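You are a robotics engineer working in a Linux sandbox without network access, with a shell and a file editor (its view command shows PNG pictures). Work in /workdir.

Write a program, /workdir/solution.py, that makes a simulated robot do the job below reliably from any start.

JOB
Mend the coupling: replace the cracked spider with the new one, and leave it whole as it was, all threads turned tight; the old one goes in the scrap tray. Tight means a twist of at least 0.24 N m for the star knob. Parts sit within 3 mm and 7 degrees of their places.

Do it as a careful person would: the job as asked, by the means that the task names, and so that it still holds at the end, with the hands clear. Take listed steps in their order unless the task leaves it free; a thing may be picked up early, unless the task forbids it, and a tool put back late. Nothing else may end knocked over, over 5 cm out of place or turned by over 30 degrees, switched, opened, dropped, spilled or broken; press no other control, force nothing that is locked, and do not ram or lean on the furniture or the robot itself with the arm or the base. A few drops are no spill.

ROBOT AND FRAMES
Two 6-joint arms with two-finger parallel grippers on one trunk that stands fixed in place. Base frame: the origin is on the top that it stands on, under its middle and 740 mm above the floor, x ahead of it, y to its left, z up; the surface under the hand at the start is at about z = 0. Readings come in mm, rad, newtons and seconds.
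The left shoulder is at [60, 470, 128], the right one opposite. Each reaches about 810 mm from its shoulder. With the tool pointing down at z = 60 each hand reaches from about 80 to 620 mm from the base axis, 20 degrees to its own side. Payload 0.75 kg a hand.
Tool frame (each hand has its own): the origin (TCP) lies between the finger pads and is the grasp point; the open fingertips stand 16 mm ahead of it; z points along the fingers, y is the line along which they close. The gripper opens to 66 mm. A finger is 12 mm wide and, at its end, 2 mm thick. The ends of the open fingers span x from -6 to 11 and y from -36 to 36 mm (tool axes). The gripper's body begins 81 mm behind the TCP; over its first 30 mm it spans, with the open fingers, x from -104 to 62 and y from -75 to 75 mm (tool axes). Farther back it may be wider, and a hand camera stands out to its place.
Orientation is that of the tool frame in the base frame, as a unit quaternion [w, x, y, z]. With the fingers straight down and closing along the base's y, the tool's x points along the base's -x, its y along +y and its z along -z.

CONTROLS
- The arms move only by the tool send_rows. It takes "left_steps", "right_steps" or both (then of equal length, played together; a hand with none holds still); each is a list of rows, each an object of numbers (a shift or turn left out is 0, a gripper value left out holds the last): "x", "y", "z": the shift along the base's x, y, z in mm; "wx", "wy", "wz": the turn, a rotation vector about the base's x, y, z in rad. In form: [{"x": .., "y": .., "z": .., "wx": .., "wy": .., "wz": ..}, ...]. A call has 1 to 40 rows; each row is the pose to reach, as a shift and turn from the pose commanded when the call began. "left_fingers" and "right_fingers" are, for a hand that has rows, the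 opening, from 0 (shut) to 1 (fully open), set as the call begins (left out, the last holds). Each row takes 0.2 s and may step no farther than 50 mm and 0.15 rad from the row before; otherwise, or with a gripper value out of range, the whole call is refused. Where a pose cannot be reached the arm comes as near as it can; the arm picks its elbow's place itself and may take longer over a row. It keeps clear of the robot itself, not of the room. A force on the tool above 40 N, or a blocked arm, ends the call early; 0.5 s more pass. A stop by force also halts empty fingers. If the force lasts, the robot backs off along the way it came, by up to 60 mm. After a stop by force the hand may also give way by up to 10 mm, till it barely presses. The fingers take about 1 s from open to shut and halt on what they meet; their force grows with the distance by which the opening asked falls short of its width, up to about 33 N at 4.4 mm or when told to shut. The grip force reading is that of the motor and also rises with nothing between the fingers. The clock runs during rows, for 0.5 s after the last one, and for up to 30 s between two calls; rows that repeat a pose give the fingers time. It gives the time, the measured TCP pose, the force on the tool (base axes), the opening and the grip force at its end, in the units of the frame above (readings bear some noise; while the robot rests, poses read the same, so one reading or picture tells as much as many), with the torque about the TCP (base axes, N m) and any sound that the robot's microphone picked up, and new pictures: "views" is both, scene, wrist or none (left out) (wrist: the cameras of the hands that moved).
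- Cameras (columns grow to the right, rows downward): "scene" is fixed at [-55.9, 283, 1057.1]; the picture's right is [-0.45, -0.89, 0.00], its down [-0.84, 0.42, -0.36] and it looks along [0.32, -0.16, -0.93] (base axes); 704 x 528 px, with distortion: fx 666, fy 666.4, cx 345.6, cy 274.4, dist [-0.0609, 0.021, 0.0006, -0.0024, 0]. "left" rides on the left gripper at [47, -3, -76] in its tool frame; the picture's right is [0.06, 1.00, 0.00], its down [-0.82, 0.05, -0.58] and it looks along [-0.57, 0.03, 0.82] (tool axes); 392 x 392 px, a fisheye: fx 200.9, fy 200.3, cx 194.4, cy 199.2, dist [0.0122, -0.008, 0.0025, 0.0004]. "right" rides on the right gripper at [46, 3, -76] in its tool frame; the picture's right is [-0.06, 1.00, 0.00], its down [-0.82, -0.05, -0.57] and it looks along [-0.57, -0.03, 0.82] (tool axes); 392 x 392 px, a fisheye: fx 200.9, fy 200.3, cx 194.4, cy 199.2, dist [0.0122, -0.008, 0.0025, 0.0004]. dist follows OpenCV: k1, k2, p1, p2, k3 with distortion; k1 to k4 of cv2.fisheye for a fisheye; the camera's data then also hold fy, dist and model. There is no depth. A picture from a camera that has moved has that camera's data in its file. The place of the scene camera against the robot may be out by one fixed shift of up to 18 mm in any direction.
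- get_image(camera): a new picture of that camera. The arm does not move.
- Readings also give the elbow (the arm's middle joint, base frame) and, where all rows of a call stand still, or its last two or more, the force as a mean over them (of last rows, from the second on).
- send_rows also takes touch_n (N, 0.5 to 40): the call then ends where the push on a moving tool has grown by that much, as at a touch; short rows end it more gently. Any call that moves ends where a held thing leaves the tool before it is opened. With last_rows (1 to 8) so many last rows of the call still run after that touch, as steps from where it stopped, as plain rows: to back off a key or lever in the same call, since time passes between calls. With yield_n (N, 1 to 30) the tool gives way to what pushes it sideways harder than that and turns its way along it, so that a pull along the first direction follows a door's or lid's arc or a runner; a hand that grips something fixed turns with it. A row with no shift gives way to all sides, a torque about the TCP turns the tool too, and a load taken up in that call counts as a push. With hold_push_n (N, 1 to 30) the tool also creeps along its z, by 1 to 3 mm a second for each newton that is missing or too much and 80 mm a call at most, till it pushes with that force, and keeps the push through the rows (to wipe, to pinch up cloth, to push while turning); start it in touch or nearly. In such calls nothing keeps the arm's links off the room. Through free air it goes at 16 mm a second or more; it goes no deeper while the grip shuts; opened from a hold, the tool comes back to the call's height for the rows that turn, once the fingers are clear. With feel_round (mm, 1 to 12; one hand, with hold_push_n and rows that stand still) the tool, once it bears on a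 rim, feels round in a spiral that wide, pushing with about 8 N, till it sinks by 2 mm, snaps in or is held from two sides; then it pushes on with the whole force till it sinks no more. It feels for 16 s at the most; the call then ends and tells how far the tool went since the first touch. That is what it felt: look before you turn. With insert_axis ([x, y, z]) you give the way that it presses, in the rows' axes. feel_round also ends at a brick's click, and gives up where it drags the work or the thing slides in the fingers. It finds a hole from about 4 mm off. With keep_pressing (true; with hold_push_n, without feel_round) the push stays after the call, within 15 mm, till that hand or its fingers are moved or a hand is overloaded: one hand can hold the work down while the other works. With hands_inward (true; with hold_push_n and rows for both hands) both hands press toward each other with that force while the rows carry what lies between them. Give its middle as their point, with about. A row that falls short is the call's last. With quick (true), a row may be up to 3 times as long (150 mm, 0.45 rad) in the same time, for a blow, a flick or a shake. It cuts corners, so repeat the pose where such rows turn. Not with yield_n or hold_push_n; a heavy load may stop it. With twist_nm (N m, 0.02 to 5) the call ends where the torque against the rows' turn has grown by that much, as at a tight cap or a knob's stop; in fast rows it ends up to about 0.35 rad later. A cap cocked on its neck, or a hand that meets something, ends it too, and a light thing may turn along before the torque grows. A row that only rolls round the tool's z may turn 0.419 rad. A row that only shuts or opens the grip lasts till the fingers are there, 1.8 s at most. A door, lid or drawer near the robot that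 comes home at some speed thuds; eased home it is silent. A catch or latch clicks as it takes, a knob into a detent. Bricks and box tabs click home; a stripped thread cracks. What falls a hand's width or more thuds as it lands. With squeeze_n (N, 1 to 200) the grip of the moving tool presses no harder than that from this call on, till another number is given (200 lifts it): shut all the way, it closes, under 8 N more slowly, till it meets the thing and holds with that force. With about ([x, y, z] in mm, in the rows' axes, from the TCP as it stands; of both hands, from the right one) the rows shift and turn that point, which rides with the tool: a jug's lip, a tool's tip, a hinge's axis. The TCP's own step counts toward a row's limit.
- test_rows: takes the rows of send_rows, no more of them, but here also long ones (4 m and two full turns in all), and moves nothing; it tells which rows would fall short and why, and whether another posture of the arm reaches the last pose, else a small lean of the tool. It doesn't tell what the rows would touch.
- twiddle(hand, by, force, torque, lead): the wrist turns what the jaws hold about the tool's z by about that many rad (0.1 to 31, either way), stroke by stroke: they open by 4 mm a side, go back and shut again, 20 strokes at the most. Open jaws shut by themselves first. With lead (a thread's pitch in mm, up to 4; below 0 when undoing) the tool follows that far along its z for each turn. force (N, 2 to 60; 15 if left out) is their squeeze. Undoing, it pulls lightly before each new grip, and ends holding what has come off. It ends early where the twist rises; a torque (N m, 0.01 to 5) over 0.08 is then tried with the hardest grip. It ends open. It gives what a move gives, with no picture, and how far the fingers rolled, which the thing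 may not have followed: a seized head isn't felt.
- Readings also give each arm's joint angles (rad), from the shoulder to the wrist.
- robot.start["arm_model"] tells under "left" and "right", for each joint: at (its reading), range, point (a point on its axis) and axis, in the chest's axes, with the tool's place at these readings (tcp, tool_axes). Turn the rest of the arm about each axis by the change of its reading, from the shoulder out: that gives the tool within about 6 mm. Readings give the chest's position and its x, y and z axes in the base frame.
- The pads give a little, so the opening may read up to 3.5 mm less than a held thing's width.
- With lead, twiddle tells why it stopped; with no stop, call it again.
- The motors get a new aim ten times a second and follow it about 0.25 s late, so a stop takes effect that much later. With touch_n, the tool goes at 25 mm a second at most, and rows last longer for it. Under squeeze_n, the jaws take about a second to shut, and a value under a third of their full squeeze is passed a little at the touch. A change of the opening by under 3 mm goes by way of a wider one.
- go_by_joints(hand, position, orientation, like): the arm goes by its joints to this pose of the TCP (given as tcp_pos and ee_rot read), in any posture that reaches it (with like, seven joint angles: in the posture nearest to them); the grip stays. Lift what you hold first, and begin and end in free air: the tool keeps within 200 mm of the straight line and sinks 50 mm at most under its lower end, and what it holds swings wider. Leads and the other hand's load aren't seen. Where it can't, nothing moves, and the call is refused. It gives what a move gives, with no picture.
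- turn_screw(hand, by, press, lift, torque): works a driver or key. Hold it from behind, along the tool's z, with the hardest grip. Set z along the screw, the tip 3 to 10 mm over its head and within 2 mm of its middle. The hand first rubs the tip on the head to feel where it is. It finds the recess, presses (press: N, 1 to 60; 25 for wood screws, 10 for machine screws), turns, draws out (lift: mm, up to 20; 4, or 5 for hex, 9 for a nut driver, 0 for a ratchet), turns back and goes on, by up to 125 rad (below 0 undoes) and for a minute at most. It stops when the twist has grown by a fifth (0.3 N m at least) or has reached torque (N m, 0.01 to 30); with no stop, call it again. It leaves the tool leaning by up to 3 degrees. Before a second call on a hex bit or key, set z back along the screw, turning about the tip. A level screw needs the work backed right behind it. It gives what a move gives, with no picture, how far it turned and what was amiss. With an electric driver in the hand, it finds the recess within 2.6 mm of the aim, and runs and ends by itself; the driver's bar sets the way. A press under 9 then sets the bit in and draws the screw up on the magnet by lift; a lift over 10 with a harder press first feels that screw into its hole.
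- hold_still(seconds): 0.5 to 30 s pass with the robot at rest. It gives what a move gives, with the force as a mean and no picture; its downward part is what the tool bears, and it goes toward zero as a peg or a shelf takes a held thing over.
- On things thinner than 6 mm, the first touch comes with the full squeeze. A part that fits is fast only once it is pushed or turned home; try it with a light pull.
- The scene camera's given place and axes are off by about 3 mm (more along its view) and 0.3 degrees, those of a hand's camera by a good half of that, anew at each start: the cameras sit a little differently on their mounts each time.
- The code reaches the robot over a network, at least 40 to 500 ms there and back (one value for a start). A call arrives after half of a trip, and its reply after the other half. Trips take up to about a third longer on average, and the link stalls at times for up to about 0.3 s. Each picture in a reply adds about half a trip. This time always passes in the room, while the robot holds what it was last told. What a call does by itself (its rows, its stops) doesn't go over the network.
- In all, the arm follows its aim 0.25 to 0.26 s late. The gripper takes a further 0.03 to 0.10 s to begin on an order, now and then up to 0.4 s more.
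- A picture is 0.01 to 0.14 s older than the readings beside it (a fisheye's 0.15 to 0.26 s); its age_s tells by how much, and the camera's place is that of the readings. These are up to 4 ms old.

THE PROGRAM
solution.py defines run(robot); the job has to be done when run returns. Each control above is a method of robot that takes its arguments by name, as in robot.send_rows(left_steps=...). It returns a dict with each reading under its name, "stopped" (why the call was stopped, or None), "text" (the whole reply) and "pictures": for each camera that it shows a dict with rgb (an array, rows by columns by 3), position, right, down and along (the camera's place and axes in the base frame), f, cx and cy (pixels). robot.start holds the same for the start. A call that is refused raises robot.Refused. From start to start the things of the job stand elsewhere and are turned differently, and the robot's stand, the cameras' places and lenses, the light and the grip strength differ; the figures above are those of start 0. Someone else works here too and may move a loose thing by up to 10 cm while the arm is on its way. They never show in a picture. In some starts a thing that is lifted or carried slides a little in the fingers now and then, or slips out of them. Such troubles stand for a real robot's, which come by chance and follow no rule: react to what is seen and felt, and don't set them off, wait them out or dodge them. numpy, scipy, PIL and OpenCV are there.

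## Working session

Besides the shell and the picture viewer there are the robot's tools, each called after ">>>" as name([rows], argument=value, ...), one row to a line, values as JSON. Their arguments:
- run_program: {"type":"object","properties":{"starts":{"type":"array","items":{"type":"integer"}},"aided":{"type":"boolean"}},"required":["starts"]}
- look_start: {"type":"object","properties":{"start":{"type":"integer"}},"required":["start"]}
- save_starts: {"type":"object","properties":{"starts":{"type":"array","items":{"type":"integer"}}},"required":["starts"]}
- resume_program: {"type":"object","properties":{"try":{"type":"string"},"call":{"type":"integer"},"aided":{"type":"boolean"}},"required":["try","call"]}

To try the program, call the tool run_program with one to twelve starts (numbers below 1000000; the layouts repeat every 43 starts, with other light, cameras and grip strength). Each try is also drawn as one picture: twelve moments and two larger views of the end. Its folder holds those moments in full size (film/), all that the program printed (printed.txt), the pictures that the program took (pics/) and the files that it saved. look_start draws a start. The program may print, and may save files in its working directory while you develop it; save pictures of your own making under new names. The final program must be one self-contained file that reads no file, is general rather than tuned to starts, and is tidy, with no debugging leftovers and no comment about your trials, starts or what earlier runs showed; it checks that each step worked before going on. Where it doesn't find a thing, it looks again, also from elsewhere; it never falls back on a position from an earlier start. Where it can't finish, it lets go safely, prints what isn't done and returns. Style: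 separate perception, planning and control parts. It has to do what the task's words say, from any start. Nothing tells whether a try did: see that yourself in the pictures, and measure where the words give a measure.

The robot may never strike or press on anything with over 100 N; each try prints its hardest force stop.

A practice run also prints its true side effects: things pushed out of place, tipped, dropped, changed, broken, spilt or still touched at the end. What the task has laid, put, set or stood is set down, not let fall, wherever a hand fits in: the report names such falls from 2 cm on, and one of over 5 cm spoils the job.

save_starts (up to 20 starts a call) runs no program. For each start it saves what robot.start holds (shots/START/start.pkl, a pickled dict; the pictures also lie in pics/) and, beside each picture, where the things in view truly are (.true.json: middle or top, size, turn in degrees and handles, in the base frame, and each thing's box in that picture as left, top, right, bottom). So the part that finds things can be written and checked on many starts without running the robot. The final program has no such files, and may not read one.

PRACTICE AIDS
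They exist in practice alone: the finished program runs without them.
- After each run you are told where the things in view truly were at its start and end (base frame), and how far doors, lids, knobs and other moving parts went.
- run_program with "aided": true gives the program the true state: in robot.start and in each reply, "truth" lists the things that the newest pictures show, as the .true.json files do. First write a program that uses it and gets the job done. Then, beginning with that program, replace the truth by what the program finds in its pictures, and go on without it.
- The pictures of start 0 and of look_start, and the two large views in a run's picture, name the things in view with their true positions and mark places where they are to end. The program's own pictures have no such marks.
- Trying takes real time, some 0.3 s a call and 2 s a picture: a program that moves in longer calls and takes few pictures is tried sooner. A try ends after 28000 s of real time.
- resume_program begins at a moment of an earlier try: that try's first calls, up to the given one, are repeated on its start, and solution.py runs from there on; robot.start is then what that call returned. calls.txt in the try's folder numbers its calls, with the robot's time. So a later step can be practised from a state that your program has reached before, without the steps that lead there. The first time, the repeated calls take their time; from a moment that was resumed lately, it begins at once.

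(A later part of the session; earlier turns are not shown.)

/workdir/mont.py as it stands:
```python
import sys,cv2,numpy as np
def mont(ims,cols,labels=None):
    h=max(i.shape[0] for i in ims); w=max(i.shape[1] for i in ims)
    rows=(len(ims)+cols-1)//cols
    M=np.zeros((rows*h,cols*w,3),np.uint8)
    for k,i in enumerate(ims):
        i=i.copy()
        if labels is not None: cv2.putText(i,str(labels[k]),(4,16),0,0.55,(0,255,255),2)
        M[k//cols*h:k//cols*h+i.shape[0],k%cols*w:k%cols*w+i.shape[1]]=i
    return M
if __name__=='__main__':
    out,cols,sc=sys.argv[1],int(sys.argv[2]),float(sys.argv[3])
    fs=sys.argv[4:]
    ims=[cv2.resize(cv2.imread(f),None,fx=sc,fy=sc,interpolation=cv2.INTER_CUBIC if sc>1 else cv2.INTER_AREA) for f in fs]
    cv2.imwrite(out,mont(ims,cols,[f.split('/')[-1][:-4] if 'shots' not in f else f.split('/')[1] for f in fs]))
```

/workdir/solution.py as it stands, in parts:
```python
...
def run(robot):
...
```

View /workdir/v/a.png

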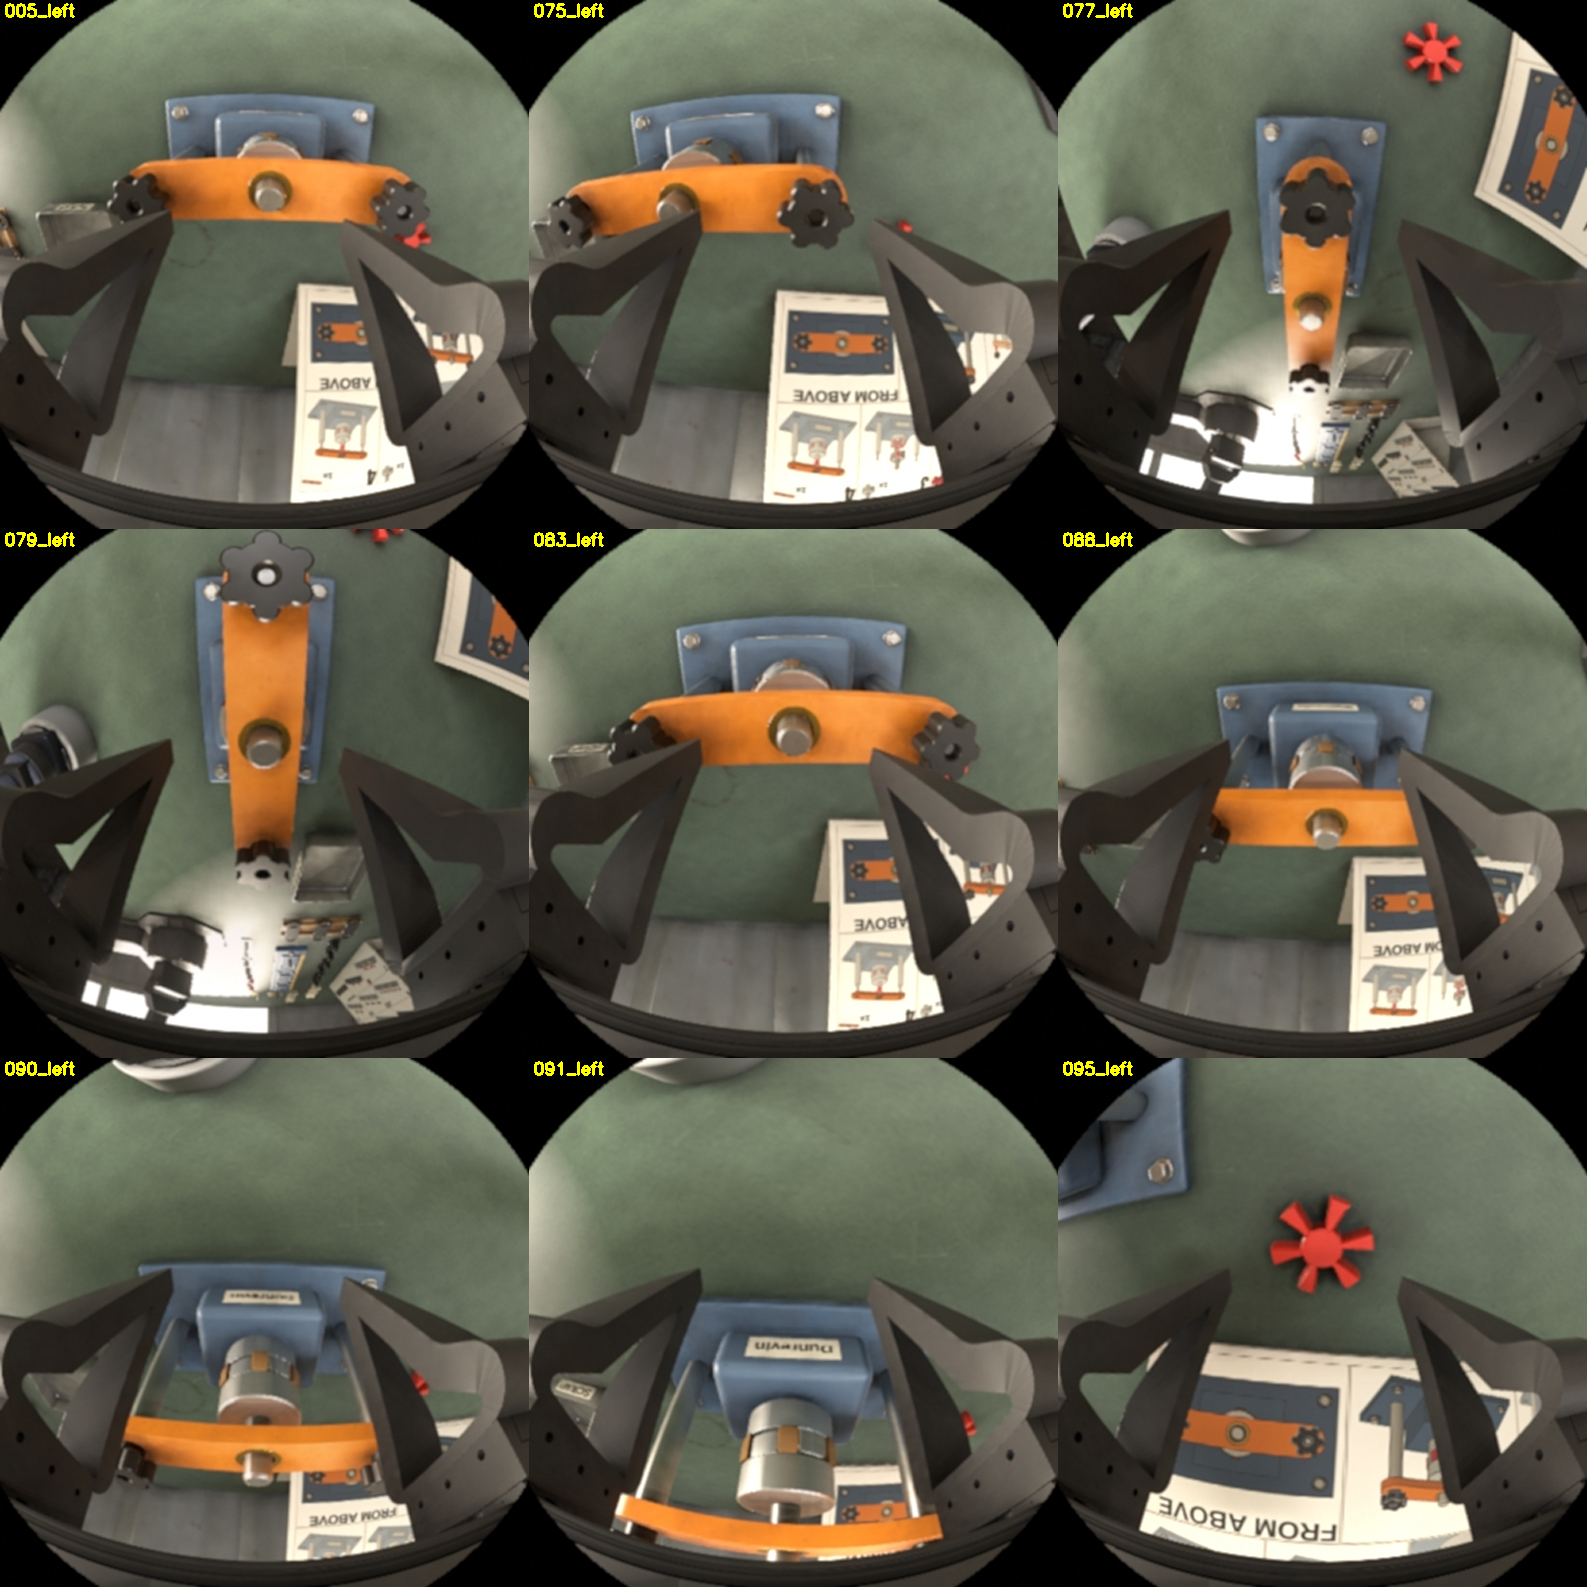

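```bash
cd /workdir; cat > kin0.py <<'E'
import numpy as np, pickle
from scipy.spatial.transform import Rotation as Rot
np.set_printoptions(precision=2,suppress=True,linewidth=200)
def quatR(q): return Rot.from_quat([q[1],q[2],q[3],q[0]]).as_matrix()
IDX=[0,1,3,4,5,6]
class Kin:
    def __init__(s,start,side):
        m=start['arm_model'][side]; c=np.array(start['chest position'])
        s.q0=np.array(m['at'])[IDX]; s.P=np.array(m['point'])[IDX]+c; s.A=np.array(m['axis'])[IDX]; s.A/=np.linalg.norm(s.A,axis=1)[:,None]
        s.p0=np.array(m['tcp'])+c; s.R0=Rot.from_matrix(np.array(m['tool_axes']).T).as_matrix()
    def fk(s,q):
        R=np.eye(3); t=np.zeros(3); P=[];A=[]
        for i in range(6):
            P.append(R@s.P[i]+t); A.append(R@s.A[i])
            Ri=Rot.from_rotvec(s.A[i]*(q[i]-s.q0[i])).as_matrix()
            t=t+R@(s.P[i]-Ri@s.P[i]); R=R@Ri
        p=R@s.p0+t; P=np.array(P);A=np.array(A)
        return p,R@s.R0,np.vstack([np.cross(A,p-P).T,A.T])
    def ik(s,p,R,q):
        q=q.copy()
        for _ in range(20):
            pp,RR,J=s.fk(q); e=np.r_[p-pp,Rot.from_matrix(R@RR.T).as_rotvec()]
            q+=np.linalg.solve(J,e)
        return q
if __name__=='__main__':
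    st=pickle.load(open('shots/0/start.pkl','rb')); L=pickle.load(open('runs/005_start0/log.pkl','rb'))
    k=Kin(st,'left'); cp=np.array(st['left_tcp_pos']); cR=quatR(st['left_ee_rot'])
    for side,dp,dw,r in L:
        if side!='left': continue
        cp=cp+dp; cR=Rot.from_rotvec(dw).as_matrix()@cR
        q=np.array(r['left_joint angles'])[IDX]; p,R,J=k.fk(q)
        qc=k.ik(cp,cR,q); J=J.copy(); J[:3]/=1000
        tau=J.T@np.r_[r['left_wrist_force'],r['left_torque']]
        print((q*1000).astype(int),np.round((qc-q)*1000,1),tau,p-r['left_tcp_pos'])
E
python3 kin0.py
```

```text
[1154  347 1162   -3 1642 1150] [  1.6   5.8 -12.8   3.7  -2.1   4.8] [ 0.07  1.04  3.62  0.15  2.68 -0.  ] [-0.14 -0.37  0.31]
[1159  358 1143   -5 1641 1159] [-0.4  1.6 -9.3  7.9 -2.4  0.9] [ 0.08  1.29  3.35  0.13  2.26 -0.02] [-0.05  0.03 -0.35]
[1159  358 1141   -5 1641 1159] [-3.9 -3.  -0.9 14.2 -3.6 -2. ] [ 0.06  0.54  1.39 -0.05  1.06  0.01] [ 0.19 -0.09  0.14]
[1157  358 1143    7 1637 1159] [-5.8 -8.1  4.7  8.6 -1.5 -5.5] [ 0.43 -1.06 -2.16  0.15 -1.07  0.02] [ 0.42  0.21 -0.45]
[1155  358 1143    7 1637 1155] [-6.8 -5.7  0.9  8.6 -0.1 -4.4] [-0.1  -1.2  -2.16 -0.13 -1.12  0.02] [-0.04 -0.22 -0.05]
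[1152  358 1143    7 1637 1154] [-6.7 -3.2 -2.9  8.6  1.3 -6.4] [-0.14 -0.83 -2.1  -0.14 -1.23  0.05] [ 0.03 -0.46 -0.15]
[1150  358 1143    7 1637 1152] [-7.7 -0.7 -6.7  8.7  2.7 -7.3] [ 0.43 -0.45 -0.97  0.1  -0.52  0.04] [ 0.47 -0.29 -0.05]
[1145  358 1143    7 1637 1145] [ -5.7   1.8 -10.6   8.7   4.1  -3.3] [ 0.34 -0.99 -0.67  0.08  0.13  0.  ] [-0.02 -0.55  0.05]
[1143  358 1143    7 1637 1145] [ -6.6   4.4 -14.5   8.7   5.5  -6.2] [ 0.74 -0.29  0.62  0.24  0.78  0.04] [ 0.72 -0.17  0.05]
[1140  358 1143    7 1637 1140] [ -6.6   7.  -18.5   8.7   6.9  -4.1] [ 0.    1.08  3.03 -0.11  2.01  0.02] [-0.22 -0.3   0.15]
[1140  358 1143    7 1637 1140] [ -3.6   4.4 -14.5   8.7   5.5  -1.2] [-0.18  0.86  1.81 -0.19  1.03 -0.02] [-0.32 -0.3   0.15]
[1140  358 1143    7 1637 1140] [ -0.7   1.8 -10.6   8.7   4.1   1.7] [ 0.09 -0.71 -1.59 -0.02 -0.89  0.01] [-0.32 -0.3   0.15]
[1141  358 1143    7 1637 1141] [ 1.3 -0.7 -6.7  8.7  2.7  3.7] [-0.02 -0.73 -1.63 -0.09 -0.9  -0.01] [ 0.26 -0.19  0.15]
[1143  358 1147    9 1635 1145] [ 2.3 -3.2 -6.9  6.6  3.3  2.6] [-0.36 -0.89 -2.59 -0.2  -1.51  0.03] [ 0.32 -0.25  0.15]
[1145  358 1148    9 1635 1147] [ 3.2 -5.7 -4.1  6.6  1.9  3.6] [-0.05 -1.18 -2.54 -0.09 -1.31  0.  ] [ 0.21 -0.36 -0.25]
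[1150  358 1150    9 1635 1152] [ 1.2 -8.1 -2.3  6.6  0.5  1.5] [-0.75 -0.8  -2.24 -0.36 -1.31 -0.03] [ 0.56  0.03 -0.05]
[1152  356 1152    9 1632 1154] [ 2.2 -8.6 -0.6  6.5  2.2  2.5] [-0.08 -0.59 -2.48 -0.09 -1.61 -0.03] [-0.05  0.09  0.48]
[1154  356 1157    9 1632 1155] [  3.2 -11.   -1.9   6.5   0.9   4.5] [-0.08 -0.66 -3.06 -0.15 -2.06 -0.03] [-0.36 -0.15  0.68]
[1159  356 1162    9 1630 1159] [  1.2 -13.4  -3.3   6.5   1.6   3.5] [-0.06 -0.53 -3.44 -0.11 -2.52 -0.06] [-0.17 -0.19 -0.02]
[1161  356 1164    9 1630 1162] [  2.3 -15.7  -1.6   6.5   0.3   3.5] [-0.11 -0.6  -3.49 -0.13 -2.47 -0.04] [ 0.04 -0.32  0.39]
[1162  356 1168    9 1628 1162] [ -1.8 -13.4  -9.3   6.5   3.6   0.5] [-0.43 -0.2  -2.51 -0.21 -1.9   0.03] [-0.22 -0.29 -0.31]
[1162  356 1168    9 1628 1162] [ -4.8 -11.  -12.9   6.5   4.9  -2.5] [-0.19  0.57 -1.07 -0.09 -1.33  0.01] [-0.22 -0.29 -0.41]
[1161  354 1166    9 1628 1162] [ -6.8  -6.6 -14.6   6.5   6.2  -5.5] [-0.03  1.58  1.05 -0.07 -0.14 -0.  ] [ 0.29 -0.31  0.91]
[1157  354 1164    9 1632 1157] [ -5.8  -4.1 -16.3   6.6   3.5  -3.5] [0.2  1.53 1.86 0.05 0.52 0.02] [-0.4   0.01  0.81]
[1155  354 1164    9 1632 1157] [-5.1 -9.6 -8.   6.6  0.7 -4.9] [ 0.25  0.14 -1.98  0.11 -1.85  0.04] [0.24 0.28 0.61]
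[1154  354 1168    9 1632 1155] [ -5.5 -15.   -3.7   6.6  -2.1  -4.2] [ 0.32 -0.55 -3.99  0.12 -2.87  0.03] [-0.34  0.04  0.02]
[1154  349 1180    9 1625 1155] [ -6.8 -15.4  -7.5   6.6   2.1  -5.6] [-0.11 -0.69 -3.96 -0.02 -2.78 -0.02] [-0.43 -0.26 -0.09]
[1152  342 1187    9 1623 1154] [ -6.2 -13.8  -6.4   6.6   1.4  -6. ] [-0.05 -0.37 -3.72 -0.04 -2.74  0.04] [-0.08 -0.28  0.01]
[1152  337 1192    9 1623 1152] [ -7.5 -14.1  -3.3   6.6  -1.3  -5.5] [ 0.17 -0.84 -3.9   0.06 -2.59  0.02] [-0.22 -0.68 -0.01]
[1150  332 1201    9 1620 1152] [ -6.9 -14.4  -4.3   6.6  -1.   -6.9] [ 0.04 -0.49 -3.76  0.01 -2.7   0.05] [ 0.01  0.13 -0.33]
[1150  332 1201    9 1620 1152] [ -5.5  -9.1 -12.3   6.6   1.7  -5.5] [ 0.24  0.71 -0.85  0.07 -1.01  0.02] [ 0.01  0.03 -0.43]
[1150  330 1201    9 1620 1152] [ -4.2  -1.8 -20.4   6.6   4.4  -4. ] [-0.15  1.38  1.71 -0.11  0.61  0.  ] [-0.05  0.27  0.27]
[1150  330 1196    9 1620 1152] [ -2.8   3.6 -23.5   6.6   7.1  -2.6] [-0.08  1.49  2.42 -0.1   1.13  0.03] [-0.07  0.02  0.36]
[1150  330 1189    9 1621 1152] [ -1.5   9.  -24.7   6.6   8.9  -1.2] [-0.03  1.39  2.87 -0.04  1.44 -0.01] [-0.02  0.22  0.26]
[1150  333 1175    9 1627 1152] [ -0.1  11.4 -19.    6.6   5.7   0.1] [ 0.06  0.9   3.65 -0.03  2.43 -0.  ] [-0.07  0.36  0.2 ]
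[1152  339 1166    9 1630 1154] [ -0.8  10.9 -18.3   6.6   5.5  -0.5] [-0.03  1.02  3.46 -0.06  2.18 -0.  ] [-0.28 -0.3  -0.13]
[1152  344 1159    9 1632 1154] [  0.6  11.4 -19.7   6.6   6.5   0.9] [-0.17  1.1   3.47 -0.11  2.16 -0.03] [ 0.24 -0.27 -0.22]
[1154  353 1147    9 1635 1155] [ -0.1   7.9 -16.3   6.6   6.4   1.3] [-0.1   1.08  3.59 -0.13  2.3  -0.01] [-0.17 -0.43  0.15]
[1155  358 1141    9 1637 1157] [  0.2   8.5 -18.9   6.5   7.4   0.6] [-0.34  1.18  3.72 -0.2   2.39  0.01] [ 0.04 -0.01 -0.05]
[1155  360 1138    9 1637 1157] [  1.5  12.1 -24.5   6.5  10.5   2. ] [-0.23  0.9   3.65 -0.13  2.45  0.04] [ 0.13 -0.04  0.13]
[1155  360 1138    9 1637 1157] [  0.2   6.5 -15.9   6.5   7.4   0.6] [-0.22  0.45  1.73 -0.16  1.16 -0.02] [0.13 0.06 0.03]
[1155  360 1138    9 1637 1157] [-1.1  0.9 -7.3  6.6  4.4 -0.7] [-0.24  0.25 -0.07 -0.13 -0.3  -0.01] [0.13 0.06 0.03]
[1155  360 1140    9 1637 1157] [-2.4 -4.6 -0.7  6.6  1.5 -2.1] [-0.46 -1.01 -2.8  -0.18 -1.8   0.03] [0.18 0.08 0.03]
[1155  360 1148    9 1635 1157] [ -3.8 -10.1  -0.3   6.6   0.5  -3.5] [ 0.02 -0.73 -3.1  -0.01 -2.09  0.01] [-0.04 -0.17  0.03]
[1155  360 1148    9 1635 1157] [-3.8 -9.7 -6.   6.6  5.8 -3.4] [ 0.15 -0.2  -1.4   0.03 -1.15  0.03] [-0.04 -0.27  0.23]
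[1155  360 1148    9 1639 1157] [ -3.8  -9.2 -11.8   6.6   7.1  -3.3] [-0.05  0.86 -0.55 -0.02 -1.14  0.03] [-0.16 -0.24  0.14]
[1155  360 1148    9 1642 1157] [ -3.8  -8.7 -17.6   6.6   9.4  -3.2] [-0.08  1.2   0.72 -0.06 -0.24 -0.  ] [-0.   -0.59  0.04]
[1155  360 1143    9 1649 1157] [ -3.8  -8.1 -18.5   6.6   7.7  -3.1] [-0.16  1.62  1.79 -0.09  0.46  0.04] [ 0.1  -0.53 -0.06]
[1155  360 1133    9 1658 1157] [ -3.8  -7.5 -14.4   6.6   4.   -3.1] [ 0.28  1.84  2.46  0.06  0.89 -0.02] [-0.11 -0.02 -0.77]
[1155  360 1131    9 1658 1157] [ -3.8  -6.9 -18.4   6.6   9.4  -3. ] [-0.02  1.37  1.01 -0.02 -0.1   0.02] [ 0.03 -0.34 -0.37]
[1155  358 1131    9 1658 1157] [ -3.8  -5.5 -12.4   6.6   4.   -3.1] [-0.09  1.61  1.86 -0.07  0.55  0.02] [-0.03 -0.08  0.34]
[1155  358 1131    9 1658 1157] [-3.8 -6.1 -6.5  6.6 -1.3 -3.1] [-0.24  0.32  0.68 -0.14  0.52 -0.03] [-0.23  0.22  0.44]
[1155  358 1131    9 1653 1157] [-3.8 -6.7 -0.6  6.6 -1.6 -3.2] [ 0.16 -0.7  -1.51  0.04 -0.76 -0.03] [-0.13  0.1   0.34]
[1155  358 1131    9 1649 1157] [-3.8 -7.2  5.2  6.6 -2.9 -3.3] [ 0.04 -0.59 -1.28 -0.04 -0.58  0.02] [-0.01 -0.23  0.44]
[1155  358 1140    9 1642 1157] [-3.8 -7.7  2.   6.6 -1.2 -3.4] [ 0.28 -1.28 -2.87  0.14 -1.58  0.02] [-0.19 -0.06  0.25]
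[1155  358 1148    9 1637 1157] [-3.8 -8.1 -0.3  6.6 -1.5 -3.5] [-0.22 -0.88 -2.91 -0.1  -1.83  0.01] [ 0.14 -0.36  0.35]
[1155  358 1154    9 1632 1157] [-3.8 -8.6 -0.6  6.6 -1.7 -3.6] [ 0.09 -0.69 -3.04 -0.03 -2.04 -0.03] [-0.1  -0.48  0.16]
[1155  358 1157    9 1627 1157] [-3.8 -8.9  2.   6.6 -1.9 -3.6] [-0.42 -1.31 -3.27 -0.15 -1.86 -0.02] [-0.22 -0.19 -0.04]
[1155  358 1168    9 1620 1157] [-3.8 -9.3 -3.5  6.6 -0.1 -3.7] [ 0.2  -0.97 -3.49  0.05 -2.25  0.02] [-0.17 -0.11 -0.14]
[1155  358 1173    9 1614 1157] [-3.8 -9.6 -3.   6.6  0.7 -3.8] [ 0.17 -0.59 -3.03  0.08 -2.09  0.01] [-0.07 -0.35 -0.44]
[1155  356 1173    9 1614 1157] [-3.8 -7.3 -8.5  6.6  5.9 -3.7] [-0.17  0.02 -2.28 -0.09 -2.02 -0.  ] [-0.03 -0.32  0.58]
[1155  356 1175    9 1614 1157] [ -3.8  -6.9 -16.    6.6  11.1  -3.6] [-0.05  0.36 -1.39 -0.03 -1.59 -0.  ] [-0.18 -0.08 -0.11]
[1154  356 1173    9 1621 1157] [ -2.8  -6.6 -19.6   6.6   9.3  -3.6] [ 0.41  2.24  1.86  0.1   0.15 -0.03] [ 0.13 -0.36  0.29]
[1154  356 1173    9 1627 1157] [ -2.8  -6.1 -25.3   6.6   8.5  -3.5] [ 0.01  2.28  1.79 -0.01  0.07  0.05] [0.14 0.14 0.  ]
[1080  112 1552    5 1471 1080] [-5.1 -7.1 -2.2  2.7 -5.1 -6.7] [ 0.03  0.12 -2.93  0.14 -1.99  0.03] [ 0.   -0.07 -0.06]
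[1070  110 1567   19 1457  279] [-1.4  1.9 -3.  -6.4  1.7 -2.1] [ 0.04 -0.64 -1.5   0.11 -0.58  0.  ] [-0.01 -0.45  0.28]
[1065  112 1567   16 1464 -506] [ 11.3   2.    4.3 -19.6 -11.6   7.4] [-0.1   0.07  0.8  -0.11  0.44 -0.01] [-0.22 -0.3   0.08]
[1155  349 1248    5 1552 -421] [ 10.4   5.5 -11.3 -23.3  -3.7  10.1] [ 0.3   1.34  3.47  0.19  1.95 -0.03] [0.44 0.06 0.5 ]
[ 1155   356  1227     5  1562 -1194] [  5.2 -10.7  12.5 -17.  -28.6  -1.9] [ 0.09  1.04  3.38 -0.09  2.04 -0.03] [ 0.15 -0.25  0.18]
[1159  365 1213  -19 1581  363] [  6.7   9.5 -18.2  -8.5   9.1   9.9] [-0.02  1.13  3.5   0.11  2.13 -0.03] [ 0.2   0.05 -0.01]
[1162  365 1220  -17 1569 1162] [ -0.7   0.7 -11.   10.7   5.9   3.6] [-0.53 -1.04 -2.78 -0.37 -1.57 -0.02] [0.33 0.12 0.37]
[1164  365 1223  -14 1567 1950] [ -6.3 -19.6   9.8  17.3 -15.8  -2.7] [ 0.25 -0.44 -2.42  0.19 -1.65  0.03] [ 0.37 -0.15 -0.04]
[1164  358 1236  -23 1555 2735] [ -5.2 -29.6  13.9  17.1 -22.5  -1.4] [-0.14 -0.07 -3.7  -0.16 -2.88 -0.03] [ 0.08 -0.08  0.21]
[1147  356 1208   26 1600 1157] [ -5.3   9.5 -26.4  11.9  14.2 -12.6] [-0.06  1.34  2.38 -0.13  1.1   0.03] [0.32 0.06 0.39]
[1286  298 1321    7 1538 1279] [ -0.  -22.3  13.7   3.5 -11.6  -2.2] [-0.32 -0.35 -3.82 -0.05 -2.65 -0.02] [-0.1   0.17  0.77]
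[1363  272 1566   -7 1306 1363] [ -2.5 -17.   10.2  10.3 -16.9  -4.3] [ 0.41  0.01 -3.32  0.22 -2.29 -0.03] [-0.35 -0.01 -0.04]
[1363  314 1688   -2 1108 1361] [-5.8 18.3 -7.5 15.3 -2.8 -8.3] [ 0.   -1.18 -1.05 -0.1  -0.05 -0.02] [-0.25 -0.09 -0.06]
[1363  267 1365    0 1543 1361] [ -8.1 -12.9 -16.2  13.3   3.1  -5. ] [ 0.31  1.97  1.38  0.07 -0.12  0.01] [-0.15 -0.06 -0.18]
[ 696   31 1606   24 1506  695] [-1.8 -1.7 -9.8  2.7 -0.9 -1.1] [ 0.15  0.89  1.35 -0.05  0.32 -0.01] [-0.06  0.12  0.3 ]
[ 700  143 1941    7 1037  700] [  4.8  22.9 -10.4  -4.1  -3.7   2.4] [ 0.03 -1.51 -1.79  0.12 -0.3   0.02] [ 0.03  0.21 -0.22]
```

```bash
mkdir -p /workdir/src; cd /workdir; cat > src/a_geometry.py <<'E'
import itertools
from dataclasses import dataclass, field

import cv2
import numpy as np
from scipy import ndimage
from scipy.spatial.transform import Rotation

# ======================================================================================
# Geometry. Lengths are in mm and angles in rad; a pose is a 4 x 4 matrix.
# ======================================================================================

DEG = np.pi / 180
UP = np.array([0.0, 0.0, 1.0])


def pose(position=(0, 0, 0), rotation=None):
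    T = np.eye(4)
    T[:3, 3] = position
    if rotation is not None:
        T[:3, :3] = rotation
    return T


def turn(vector):
    return Rotation.from_rotvec(vector).as_matrix()


def turn_vector(rotation):
    return Rotation.from_matrix(rotation).as_rotvec()


def upright(position, yaw=0.0):
    return pose(position, turn(UP * yaw))


def inverse(T):
    return pose(-T[:3, :3].T @ T[:3, 3], T[:3, :3].T)


def apply(T, points):
    return np.asarray(points, float) @ T[:3, :3].T + T[:3, 3]


def shifted(T, shift):
    return pose(T[:3, 3] + shift, T[:3, :3])


def nudged(T, step):
    """T shifted by step[:3] and turned about its own origin by step[3:], in the outer frame's axes."""
    return pose(T[:3, 3] + step[:3], turn(step[3:6]) @ T[:3, :3])


def difference(T, reference):
    """The step that nudges reference into T."""
    return np.r_[T[:3, 3] - reference[:3, 3], turn_vector(T[:3, :3] @ reference[:3, :3].T)]


def yaw_of(T):
    return np.arctan2(T[1, 0] - T[0, 1], T[0, 0] + T[1, 1])


def tilt_of(T):
    return np.arccos(np.clip(T[2, 2], -1, 1))


def wrap(angle, period=2 * np.pi):
    return (angle + period / 2) % period - period / 2


def heading(angle):
    return np.array([np.cos(angle), np.sin(angle)])


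def norm(vectors):
    return np.linalg.norm(vectors, axis=-1)


def unit(vectors):
    return vectors / np.maximum(norm(vectors), 1e-9)[..., None]


def circle(radius, centre=(0, 0), count=24):
    return heading(np.arange(count) * 2 * np.pi / count).T * radius + centre


def arc(radius, first, last, count, centre=(0, 0)):
    return heading(np.linspace(first, last, count)).T * radius + centre


def rounded_box(length, width, radius, count=4):
    x, y = length / 2 - radius, width / 2 - radius
    corners = [(x, y), (-x, y), (-x, -y), (x, -y)]
    points = np.vstack([arc(radius, k * np.pi / 2, (k + 1) * np.pi / 2, count, c) for k, c in enumerate(corners)])
    return points[norm(points - np.roll(points, 1, 0)) > 1e-6]


def turned_2d(points, angle):
    return points @ turn(UP * angle)[:2, :2].T


class Prism:
    """An upright solid of one material: an anticlockwise outline, less its holes, from z0 to z1."""

    def __init__(self, material, outline, z0, z1, holes=(), trust=1.0):
        self.material, self.z0, self.z1, self.trust = material, z0, z1, trust
        loops = [np.asarray(outline, float)] + [np.asarray(hole, float)[::-1] for hole in holes]
        self.outline = loops[0]
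        self.start = np.vstack(loops)
        self.run = np.vstack([np.roll(loop, -1, 0) - loop for loop in loops])
        self.normal = unit(self.run[:, ::-1] * [1, -1])
        before = unit(np.vstack([loop - np.roll(loop, 1, 0) for loop in loops]))
        self.normal_before = before[:, ::-1] * [1, -1]
        self.centre = np.r_[(loops[0].min(0) + loops[0].max(0)) / 2, (z0 + z1) / 2]
        self.radius = np.hypot(norm(loops[0] - self.centre[:2]).max(), (z1 - z0) / 2)

    def hit(self, eye, rays):
        """Distance along each unit ray to this solid, inf where it misses."""
        distance = np.full(len(rays), np.inf)
        offset = self.centre - eye
        near = np.flatnonzero(offset @ offset - (rays @ offset) ** 2 < self.radius ** 2)
        if len(near) == 0:
            return distance
        d, rel = rays[near], self.start - eye[:2]
        with np.errstate(divide="ignore", invalid="ignore"):
            cross = np.outer(d[:, 0], self.run[:, 1]) - np.outer(d[:, 1], self.run[:, 0])
            t = (rel[:, 0] * self.run[:, 1] - rel[:, 1] * self.run[:, 0]) / cross
            along = (np.outer(d[:, 1], rel[:, 0]) - np.outer(d[:, 0], rel[:, 1])) / cross
            crossing = (along >= 0) & (along < 1) & (t > 0)
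            z = eye[2] + t * d[:, 2:]
            best = np.where(crossing & (z >= self.z0) & (z <= self.z1), t, np.inf).min(1)
            if not self.z0 <= eye[2] <= self.z1:
                cap = (np.clip(eye[2], self.z0, self.z1) - eye[2]) / d[:, 2]
                inside = (crossing & (t > cap[:, None])).sum(1) % 2 == 1
                best = np.where(inside & (cap > 0), np.minimum(best, cap), best)
        distance[near] = best
        return distance

    def contour(self, eye, spacing):
        """Points and tangents along the edges at which the solid ends, as seen from eye."""
        rel = eye[:2] - self.start
        facing = (rel * self.normal).sum(1) > 0
        lengths = norm(self.run)
        ends = np.cumsum(lengths)
        marks = np.arange(spacing / 2, ends[-1], spacing)
        side = np.searchsorted(ends, marks)
        xy = self.start[side] + self.run[side] * (1 - (ends[side] - marks) / lengths[side])[:, None]
        tangent = np.c_[unit(self.run[side]), np.zeros(len(side))]
        points, tangents = [], []
        for z, cap_seen in ((self.z1, eye[2] > self.z1), (self.z0, eye[2] < self.z0)):
            keep = facing[side] != cap_seen
            points.append(np.c_[xy[keep], np.full(keep.sum(), z)])
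            tangents.append(tangent[keep])
        heights = np.arange(self.z0 + spacing / 2, self.z1, spacing)
        for corner in self.start[facing != ((rel * self.normal_before).sum(1) > 0)]:
            points.append(np.c_[np.tile(corner, (len(heights), 1)), heights])
            tangents.append(np.tile(UP, (len(heights), 1)))
        return np.vstack(points), np.vstack(tangents)

    def corners(self):
        return np.vstack([np.c_[self.outline, np.full(len(self.outline), z)] for z in (self.z0, self.z1)])
E
cat > dev0.py <<'E'
import pickle,sys,cv2,numpy as np
exec(open('/workdir/src/a_geometry.py').read())
class Cam:
    def __init__(s,p):
        s.p=p; s.T=pose(p['position'],Rotation.from_matrix(np.c_[p['right'],p['down'],p['along']]).as_matrix())
        s.K=np.array([[p['f'],0,p['cx']],[0,p['fy'],p['cy']],[0,0,1]]); s.d=np.array(p['dist'],float)
    def ray(s,px):
        px=np.array(px,float).reshape(-1,1,2)
        u=(cv2.fisheye.undistortPoints(px,s.K,s.d) if s.p['model']=='fisheye' else cv2.undistortPoints(px,s.K,s.d))[:,0]
        return unit(np.c_[u,np.ones(len(u))])@s.T[:3,:3].T
    def on(s,px,ax,v):
        r=s.ray(px); return s.T[:3,3]+r*((v-s.T[ax,3])/r[:,ax])[:,None]
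E
python3 - <<'E'
exec(open('dev0.py').read())
np.set_printoptions(precision=1,suppress=True)
c=Cam(pickle.load(open('shots/21/start.pkl','rb'))['pictures']['scene'])
f=lambda x,y:(x/3.3-0.35,y/3.3+200-0.35)
print('shaft top',c.on([f(1181,375)],2,151), c.on([f(1181,375)],0,245))
print('plate bottom corners',c.on([f(1052,846),f(886,738),f(1460,712)],2,0))
print('plate top corners',c.on([f(1052,830),f(886,722),f(1460,697)],2,10))
print('post L',c.on([f(1003,600),f(1048,600),f(1025,748)],0,245))
print('hub',c.on([f(1116,590),f(1245,590),f(1180,600),f(1180,470),f(1162,385),f(1202,385)],0,245))
print('block base',c.on([f(1160,757),f(1328,700)],2,10))
print('bolts',c.on([f(1061,790),f(930,710),f(1413,680)],2,16))
E
```

```text
shaft top [[254.5 -42.6 151. ]] [[245.  -35.3 154.2]]
plate bottom corners [[ 200.6   58.3    0. ]
 [ 320.1   58.1    0. ]
 [ 197.5 -147.8    0. ]]
plate top corners [[ 194.5   62.4   10. ]
 [ 314.    61.4   10. ]
 [ 192.2 -142.1   10. ]]
post L [[245.   49.2  80.1]
 [245.   28.7  75.5]
 [245.   40.1  17.8]]
hub [[245.   -3.5  72.4]
 [245.  -69.   57.8]
 [245.  -35.2  61.1]
 [245.  -35.  115.4]
 [245.  -25.9 151.6]
 [245.  -45.8 148.4]]
block base [[220.8  -6.9  10. ]
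 [223.2 -96.3  10. ]]
bolts [[ 209.3   48.1   16. ]
 [ 301.6   48.    16. ]
 [ 206.9 -129.    16. ]]
```

```bash
cd /workdir; cat > src/c_edges.py <<'E'


# ======================================================================================
# Perception, part 1: cameras, and fitting the outline of a model to a picture.
# ======================================================================================

class View:
    """One picture with its lens. All that it measures is in the frame in which `pose` is given."""

    def __init__(self, picture):
        self.rgb = np.asarray(picture["rgb"], np.float32)
        axes = np.c_[picture["right"], picture["down"], picture["along"]]
        self.pose = pose(picture["position"], Rotation.from_matrix(axes).as_matrix())
        self.focal = np.array([picture["f"], picture.get("fy", picture["f"])])
        self.middle = np.array([picture["cx"], picture["cy"]])
        self.fisheye = picture.get("model") == "fisheye"
        self.dist = np.array(picture.get("dist", np.zeros(5)), float)
        self.open = np.ones(self.rgb.shape[:2], bool)
        self.open[:3] = self.open[-3:] = self.open[:, :3] = self.open[:, -3:] = False
        if self.fisheye:
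            rows, columns = np.indices(self.open.shape)
            self.open &= np.hypot(columns - self.middle[0], rows - self.middle[1]) < 1.03 * self.focal[0]

    @property
    def eye(self):
        return self.pose[:3, 3]

    def project(self, points):
        p = apply(inverse(self.pose), np.atleast_2d(points))
        k = self.dist
        if self.fisheye:
            r = np.maximum(norm(p[:, :2]), 1e-9)
            a = np.minimum(np.arctan2(r, p[:, 2]), 1.5)
            xy = p[:, :2] * (a * np.polyval([k[3], k[2], k[1], k[0], 1], a * a) / r)[:, None]
        else:
            xy = np.clip(p[:, :2] / np.maximum(p[:, 2:], 1e-3), -2, 2)
            r2, (x, y) = (xy ** 2).sum(1), xy.T
            xy = xy * np.polyval([k[4], k[1], k[0], 1], r2)[:, None] + np.c_[
                2 * k[2] * x * y + k[3] * (r2 + 2 * x * x), k[2] * (r2 + 2 * y * y) + 2 * k[3] * x * y]
        return xy * self.focal + self.middle

    def rays(self, pixels):
        flat = ((np.atleast_2d(pixels) - self.middle) / self.focal).astype(float)
        if self.fisheye:
            r = np.maximum(norm(flat), 1e-9)
            a = np.minimum(r, 1.5)
            for _ in range(3):
                a = np.minimum(r / np.polyval([*self.dist[3::-1], 1], a * a), 1.5)
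            d = np.c_[flat * (np.sin(a) / r)[:, None], np.cos(a)]
        else:
            d = unit(np.c_[cv2.undistortPoints(flat[:, None], np.eye(3), self.dist)[:, 0], np.ones(len(flat))])
        return d @ self.pose[:3, :3].T

    def on_level(self, pixels, z):
        d = self.rays(pixels)
        return self.eye + d * ((z - self.eye[2]) / np.minimum(d[:, 2], -1e-3))[:, None]

    def sees(self, pixels):
        column, row = np.rint(pixels).astype(int).T
        return self.open[np.clip(row, 0, self.open.shape[0] - 1), np.clip(column, 0, self.open.shape[1] - 1)]

    def colours(self, pixels):
        grid = np.asarray(pixels, np.float32)
        flat = grid.reshape(-1, 2)
        padded = np.resize(flat, (-(-max(len(flat), 1) // 256) * 256, 2)).reshape(-1, 256, 2)
        found = cv2.remap(self.rgb, padded, None, cv2.INTER_LINEAR, borderMode=cv2.BORDER_REPLICATE)
        return found.reshape(-1, 3)[:len(flat)].reshape(grid.shape[:-1] + (3,))

    def hide(self, points, margin=2):
        """Take the convex hull of these points out of what the picture is trusted to show."""
        hull = cv2.convexHull(np.rint(self.project(points)).astype(np.int32))
        covered = cv2.fillConvexPoly(np.zeros(self.open.shape, np.uint8), hull, 1)
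        self.open &= cv2.dilate(covered, np.ones((2 * margin + 1,) * 2, np.uint8)) == 0


def tones(rgb):
    """Redness, blueness and lightness as logarithms: differences of these do not depend on the light."""
    r, g, b = np.moveaxis(np.log(np.asarray(rgb, np.float32) + 10), -1, 0)
    return np.stack([r - g, b - g, (r + g + b) / 3], -1)


@dataclass
class Body:
    solids: list
    pose: np.ndarray = field(default_factory=lambda: np.eye(4))

    def corners(self):
        return apply(self.pose, np.vstack([solid.corners() for solid in self.solids]))


def cast(eye, rays, bodies):
    """Distance to, and material of, the first thing on each ray; the bench top lies at z = 0."""
    distance = np.where(rays[:, 2] < -1e-3, eye[2] / np.maximum(-rays[:, 2], 1e-3), 1e6)
    material = np.full(len(rays), MAT)
    for body in bodies:
        local_eye, local_rays = apply(inverse(body.pose), eye), rays @ body.pose[:3, :3]
        for solid in body.solids:
            t = solid.hit(local_eye, local_rays)
            material[t < distance] = solid.material
            distance = np.minimum(distance, t)
    return distance, material


@dataclass
class Outline:
    """The visible edges of a body: points and tangents in its frame, and the colour step across each."""
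    points: np.ndarray
    tangents: np.ndarray
    steps: np.ndarray
    trust: np.ndarray

    def in_picture(self, view, body_pose):
        pixels = view.project(apply(body_pose, self.points))
        along = unit(view.project(apply(body_pose, self.points + 0.1 * self.tangents)) - pixels)
        return pixels, along[:, ::-1] * [1, -1]


def outline_of(view, body, others=(), spacing=3.0):
    """Edges of the body that the view shows against another material, `spacing` pixels apart."""
    eye = apply(inverse(body.pose), view.eye)
    pieces = [solid.contour(eye, max(0.8, spacing * norm(solid.centre - eye) / view.focal[0])) for solid in body.solids]
    points, tangents = (np.vstack(column) for column in zip(*pieces))
    trust = np.concatenate([np.full(len(p), solid.trust) for solid, (p, _) in zip(body.solids, pieces)])
    pixels, across = Outline(points, tangents, None, None).in_picture(view, body.pose)
    keep = np.flatnonzero(view.sees(pixels + 2 * across) & view.sees(pixels - 2 * across) & (trust > 0))
    reach = apply(body.pose, points[keep]) - view.eye
    rays = np.vstack([unit(reach)] + [view.rays(pixels[keep] + k * across[keep]) for k in (-1.2, 1.2)])
    distance, material = (a.reshape(3, -1) for a in cast(view.eye, rays, [body, *others]))
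    good = (distance[0] > norm(reach) - 1.0) & (material[1] != material[2])
    steps = TONES[material[2]] - TONES[material[1]]
    steps[:, 2] *= np.where((material[1] == STEEL) | (material[2] == STEEL), 0.08, 0.3)
    steps[(material[1:] == BLACK).any(0), 2] *= 3
    keep = keep[good]
    return Outline(points[keep], tangents[keep], unit(steps[good]), trust[keep])


def find_edges(view, pixels, across, steps, reach):
    """Search across each model edge for its colour step. Returns the offsets in pixels and their weights."""
    offsets = np.arange(-reach - 2.5, reach + 2.6, 0.5)
    line = pixels[:, None] + across[:, None] * offsets[:, None]
    beside = across[:, None, ::-1] * [0.8, -0.8]
    rgb = (view.colours(line) + view.colours(line + beside) + view.colours(line - beside)) / 3
    level = (tones(rgb) * steps[:, None]).sum(-1)
    score = (level[:, 8:] + level[:, 6:-2] - level[:, 2:-6] - level[:, :-8]) / 2
    peak = (score[:, 1:-1] >= score[:, :-2]) & (score[:, 1:-1] > score[:, 2:])
    liking = np.where(peak, score[:, 1:-1], 0) * np.exp(-0.5 * (offsets[5:-5] / reach) ** 2)
    rows, best = np.arange(len(pixels)), liking.argmax(1)
    strength = np.where(liking[rows, best] > 0, score[rows, best + 1], 0)
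    window = rgb[rows[:, None], best[:, None] + np.arange(11)]
    jump = window[:, 9] - window[:, 1]
    slope = np.maximum((np.diff(window, axis=1) * jump[:, None]).sum(-1), 0) ** 2 + 1e-9
    offset = offsets[5:-5][best] + slope @ (np.arange(10) - 4.5) / slope.sum(1) / 2
    weight = np.clip((strength - 0.03) / 0.12, 0, 1) * view.sees(pixels + across * offset[:, None])
    return offset, weight


def best_shift(view, outline, body_pose, reach):
    """The shift of the whole outline in the picture, up to `reach` pixels, that meets most of its edges."""
    pixels, across = outline.in_picture(view, body_pose)
    grid = np.arange(-reach, reach + 0.1, 1.5)
    shifts = np.stack(np.meshgrid(grid, grid), -1).reshape(-1, 2)
    pick = slice(None, None, 1 + len(pixels) // 250)
    spots, step = pixels[pick, None] + shifts, 2.5 * across[pick, None]
    change = ((tones(view.colours(spots + step)) - tones(view.colours(spots - step))) * outline.steps[pick, None]).sum(-1)
    return shifts[np.clip(change, -0.05, 0.3).sum(0).argmax()]


@dataclass
class Fit:
    pose: np.ndarray
    count: int = 0
    support: float = 0.0
    information: np.ndarray = field(default_factory=lambda: np.zeros((6, 6)))


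def pixel_jacobian(view, points, pivot):
    """How the points' pixels move with a shift, and a turn about the pivot, of their body: n x 2 x 6."""
    base = view.project(points)
    by_shift = np.stack([(view.project(points + 0.01 * axis) - base) / 0.01 for axis in np.eye(3)], -1)
    return np.concatenate([by_shift, np.cross((points - pivot)[:, None], by_shift)], -1)


def fit_body(view, body, spread, others=(), reaches=(6, 4, 3, 2, 2), search=0):
    """Move the body's pose, within the prior `spread` (six sigmas or a covariance), onto the picture's edges."""
    prior = np.linalg.inv(np.diag(np.square(spread)) if np.ndim(spread) == 1 else spread)
    T, result = body.pose, Fit(body.pose)
    for stage, reach in enumerate(((0,) if search else ()) + tuple(reaches)):
        if stage < 2 or stage % 2 == 1:
            outline = outline_of(view, Body(body.solids, T), others)
        if len(outline.points) < 8:
            return Fit(T)
        pixels, across = outline.in_picture(view, T)
        if reach == 0:
            offset, weight = across @ best_shift(view, outline, T, search), np.ones(len(pixels))
        else:
            offset, weight = find_edges(view, pixels, across, outline.steps, reach)
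        J = np.einsum("ni,nij->nj", across, pixel_jacobian(view, apply(T, outline.points), T[:3, 3]))
        step, pull = np.zeros(6), prior @ difference(T, body.pose)
        for scale in np.geomspace(max(reach, 2) * 0.7, max(reach * 0.2, 0.5), 5) if reach else (50,):
            w = weight * outline.trust / (1 + ((offset - J @ step) / scale) ** 2) ** 2
            information = (J.T * w) @ J / max(0.8, scale) ** 2 if reach else (J.T * w) @ J / len(w)
            gradient = (J.T * w) @ offset / max(0.8, scale) ** 2 if reach else (J.T * w) @ offset / len(w)
            step = np.linalg.solve(information + prior, gradient - pull)
        T = nudged(T, step)
        met = (weight > 0.3) & (np.abs(offset - J @ step) < 1.0)
        result = Fit(T, int(met.sum()), float(met.mean()), information)
    return result
E
cat > src/b_parts.py <<'E'


MAT, BLUE, ORANGE, STEEL, BLACK, RED, BROWN, BRASS = range(8)
COLOURS = [(105, 128, 98), (85, 110, 140), (235, 140, 50), (150, 148, 140), (50, 48, 48), (215, 50, 45), (150, 100, 50), (130, 105, 35)]
E
cat >> src/c_edges.py <<'E'


TONES = tones(COLOURS)
E
cat > dev.py <<'E'
import pickle,sys,glob,json,time,os
for _f in sorted(glob.glob('/workdir/src/*.py')): exec(compile(open(_f).read(),_f,'exec'))
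np.set_printoptions(precision=2,suppress=True,linewidth=200)
from mont import mont
def draw(view,bodies,sc=3,others=(),edges=True):
    im=cv2.resize(view.rgb[...,::-1].astype(np.uint8),None,fx=sc,fy=sc,interpolation=cv2.INTER_CUBIC)
    m=cv2.resize(view.open.astype(np.uint8),None,fx=sc,fy=sc,interpolation=cv2.INTER_NEAREST)
    cs,_=cv2.findContours(m,cv2.RETR_LIST,cv2.CHAIN_APPROX_NONE); cv2.drawContours(im,cs,-1,(255,0,255),1)
    for b in bodies:
        o=outline_of(view,b,[x for x in list(bodies)+list(others) if x is not b])
        if len(o.points)==0: continue
        px,ac=o.in_picture(view,b.pose); off,w=find_edges(view,px,ac,o.steps,2)
        for p,f,ww in zip(px,off,w):
            c=(0,255,0) if ww>0.3 and abs(f)<1 else (0,0,255)
            q=np.rint((p+0.5)*sc-0.5).astype(int); im[max(q[1],0):q[1]+2,max(q[0],0):q[0]+2]=c
    return im
def loadpic(path):
    p=json.load(open(path[:-4]+'.json')); p['rgb']=cv2.imread(path)[...,::-1]; return p
E
python3 - <<'E'
exec(open('dev.py').read())
def knob_outline(rc=13.5,rl=4.5,core=13.5):
    a=np.arange(72)*2*np.pi/72
    d=wrap(a,np.pi/3); disc=rl**2-(rc*np.sin(d))**2
    r=np.maximum(core,np.where(disc>0,rc*np.cos(d)+np.sqrt(np.abs(disc)),0))
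    return heading(a).T*r[:,None]
S=[Prism(BLUE,rounded_box(210,120,2),0,10),Prism(BLUE,rounded_box(90,76,6),10,55),Prism(STEEL,circle(26),55,113),Prism(STEEL,circle(8),113,151),Prism(ORANGE,rounded_box(186,36,18,9),125,137,[circle(11)]),Prism(BRASS,circle(11),125,137)]
for s in (-1,1):
    S+=[Prism(STEEL,circle(8,(75*s,0)),10,125),Prism(BLACK,knob_outline()+(75*s,0),146,158),Prism(BLACK,circle(9,(75*s,0)),137,146)]
    for t in (-1,1): S.append(Prism(STEEL,circle(6,(90*s,46*t),12),10,16))
ims=[]
for n in ['005','077','083','091']:
    v=View(loadpic(f'runs/005_start0/pics/{n}_left.png'))
    b=Body(S,upright((245,50,0),90*DEG)); t=time.time()
    f=fit_body(v,b,[20,20,20,.1,.1,.1],search=25,reaches=(8,6,4,3,2,2)); d=difference(f.pose,b.pose)
    print(n,d[:3],d[3:]/DEG,f.count,f.support,time.time()-t)
    ims.append(draw(v,[Body(S,f.pose)],2))
cv2.imwrite('v/a.png',mont(ims,2))
E
```

```text
005 [ 2.45  2.13 -1.87] [0.48 0.31 2.67] 360 0.7003891050583657 0.1563243865966797
077 [-1.36  3.4  -5.44] [1.01 0.55 0.58] 373 0.7445109780439122 0.13277029991149902
083 [ 2.3   2.39 -2.44] [0.72 0.15 4.25] 366 0.6288659793814433 0.13883018493652344
091 [ 1.74  6.25 -8.78] [0.86 0.72 1.73] 222 0.334841628959276 0.13440632820129395
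```

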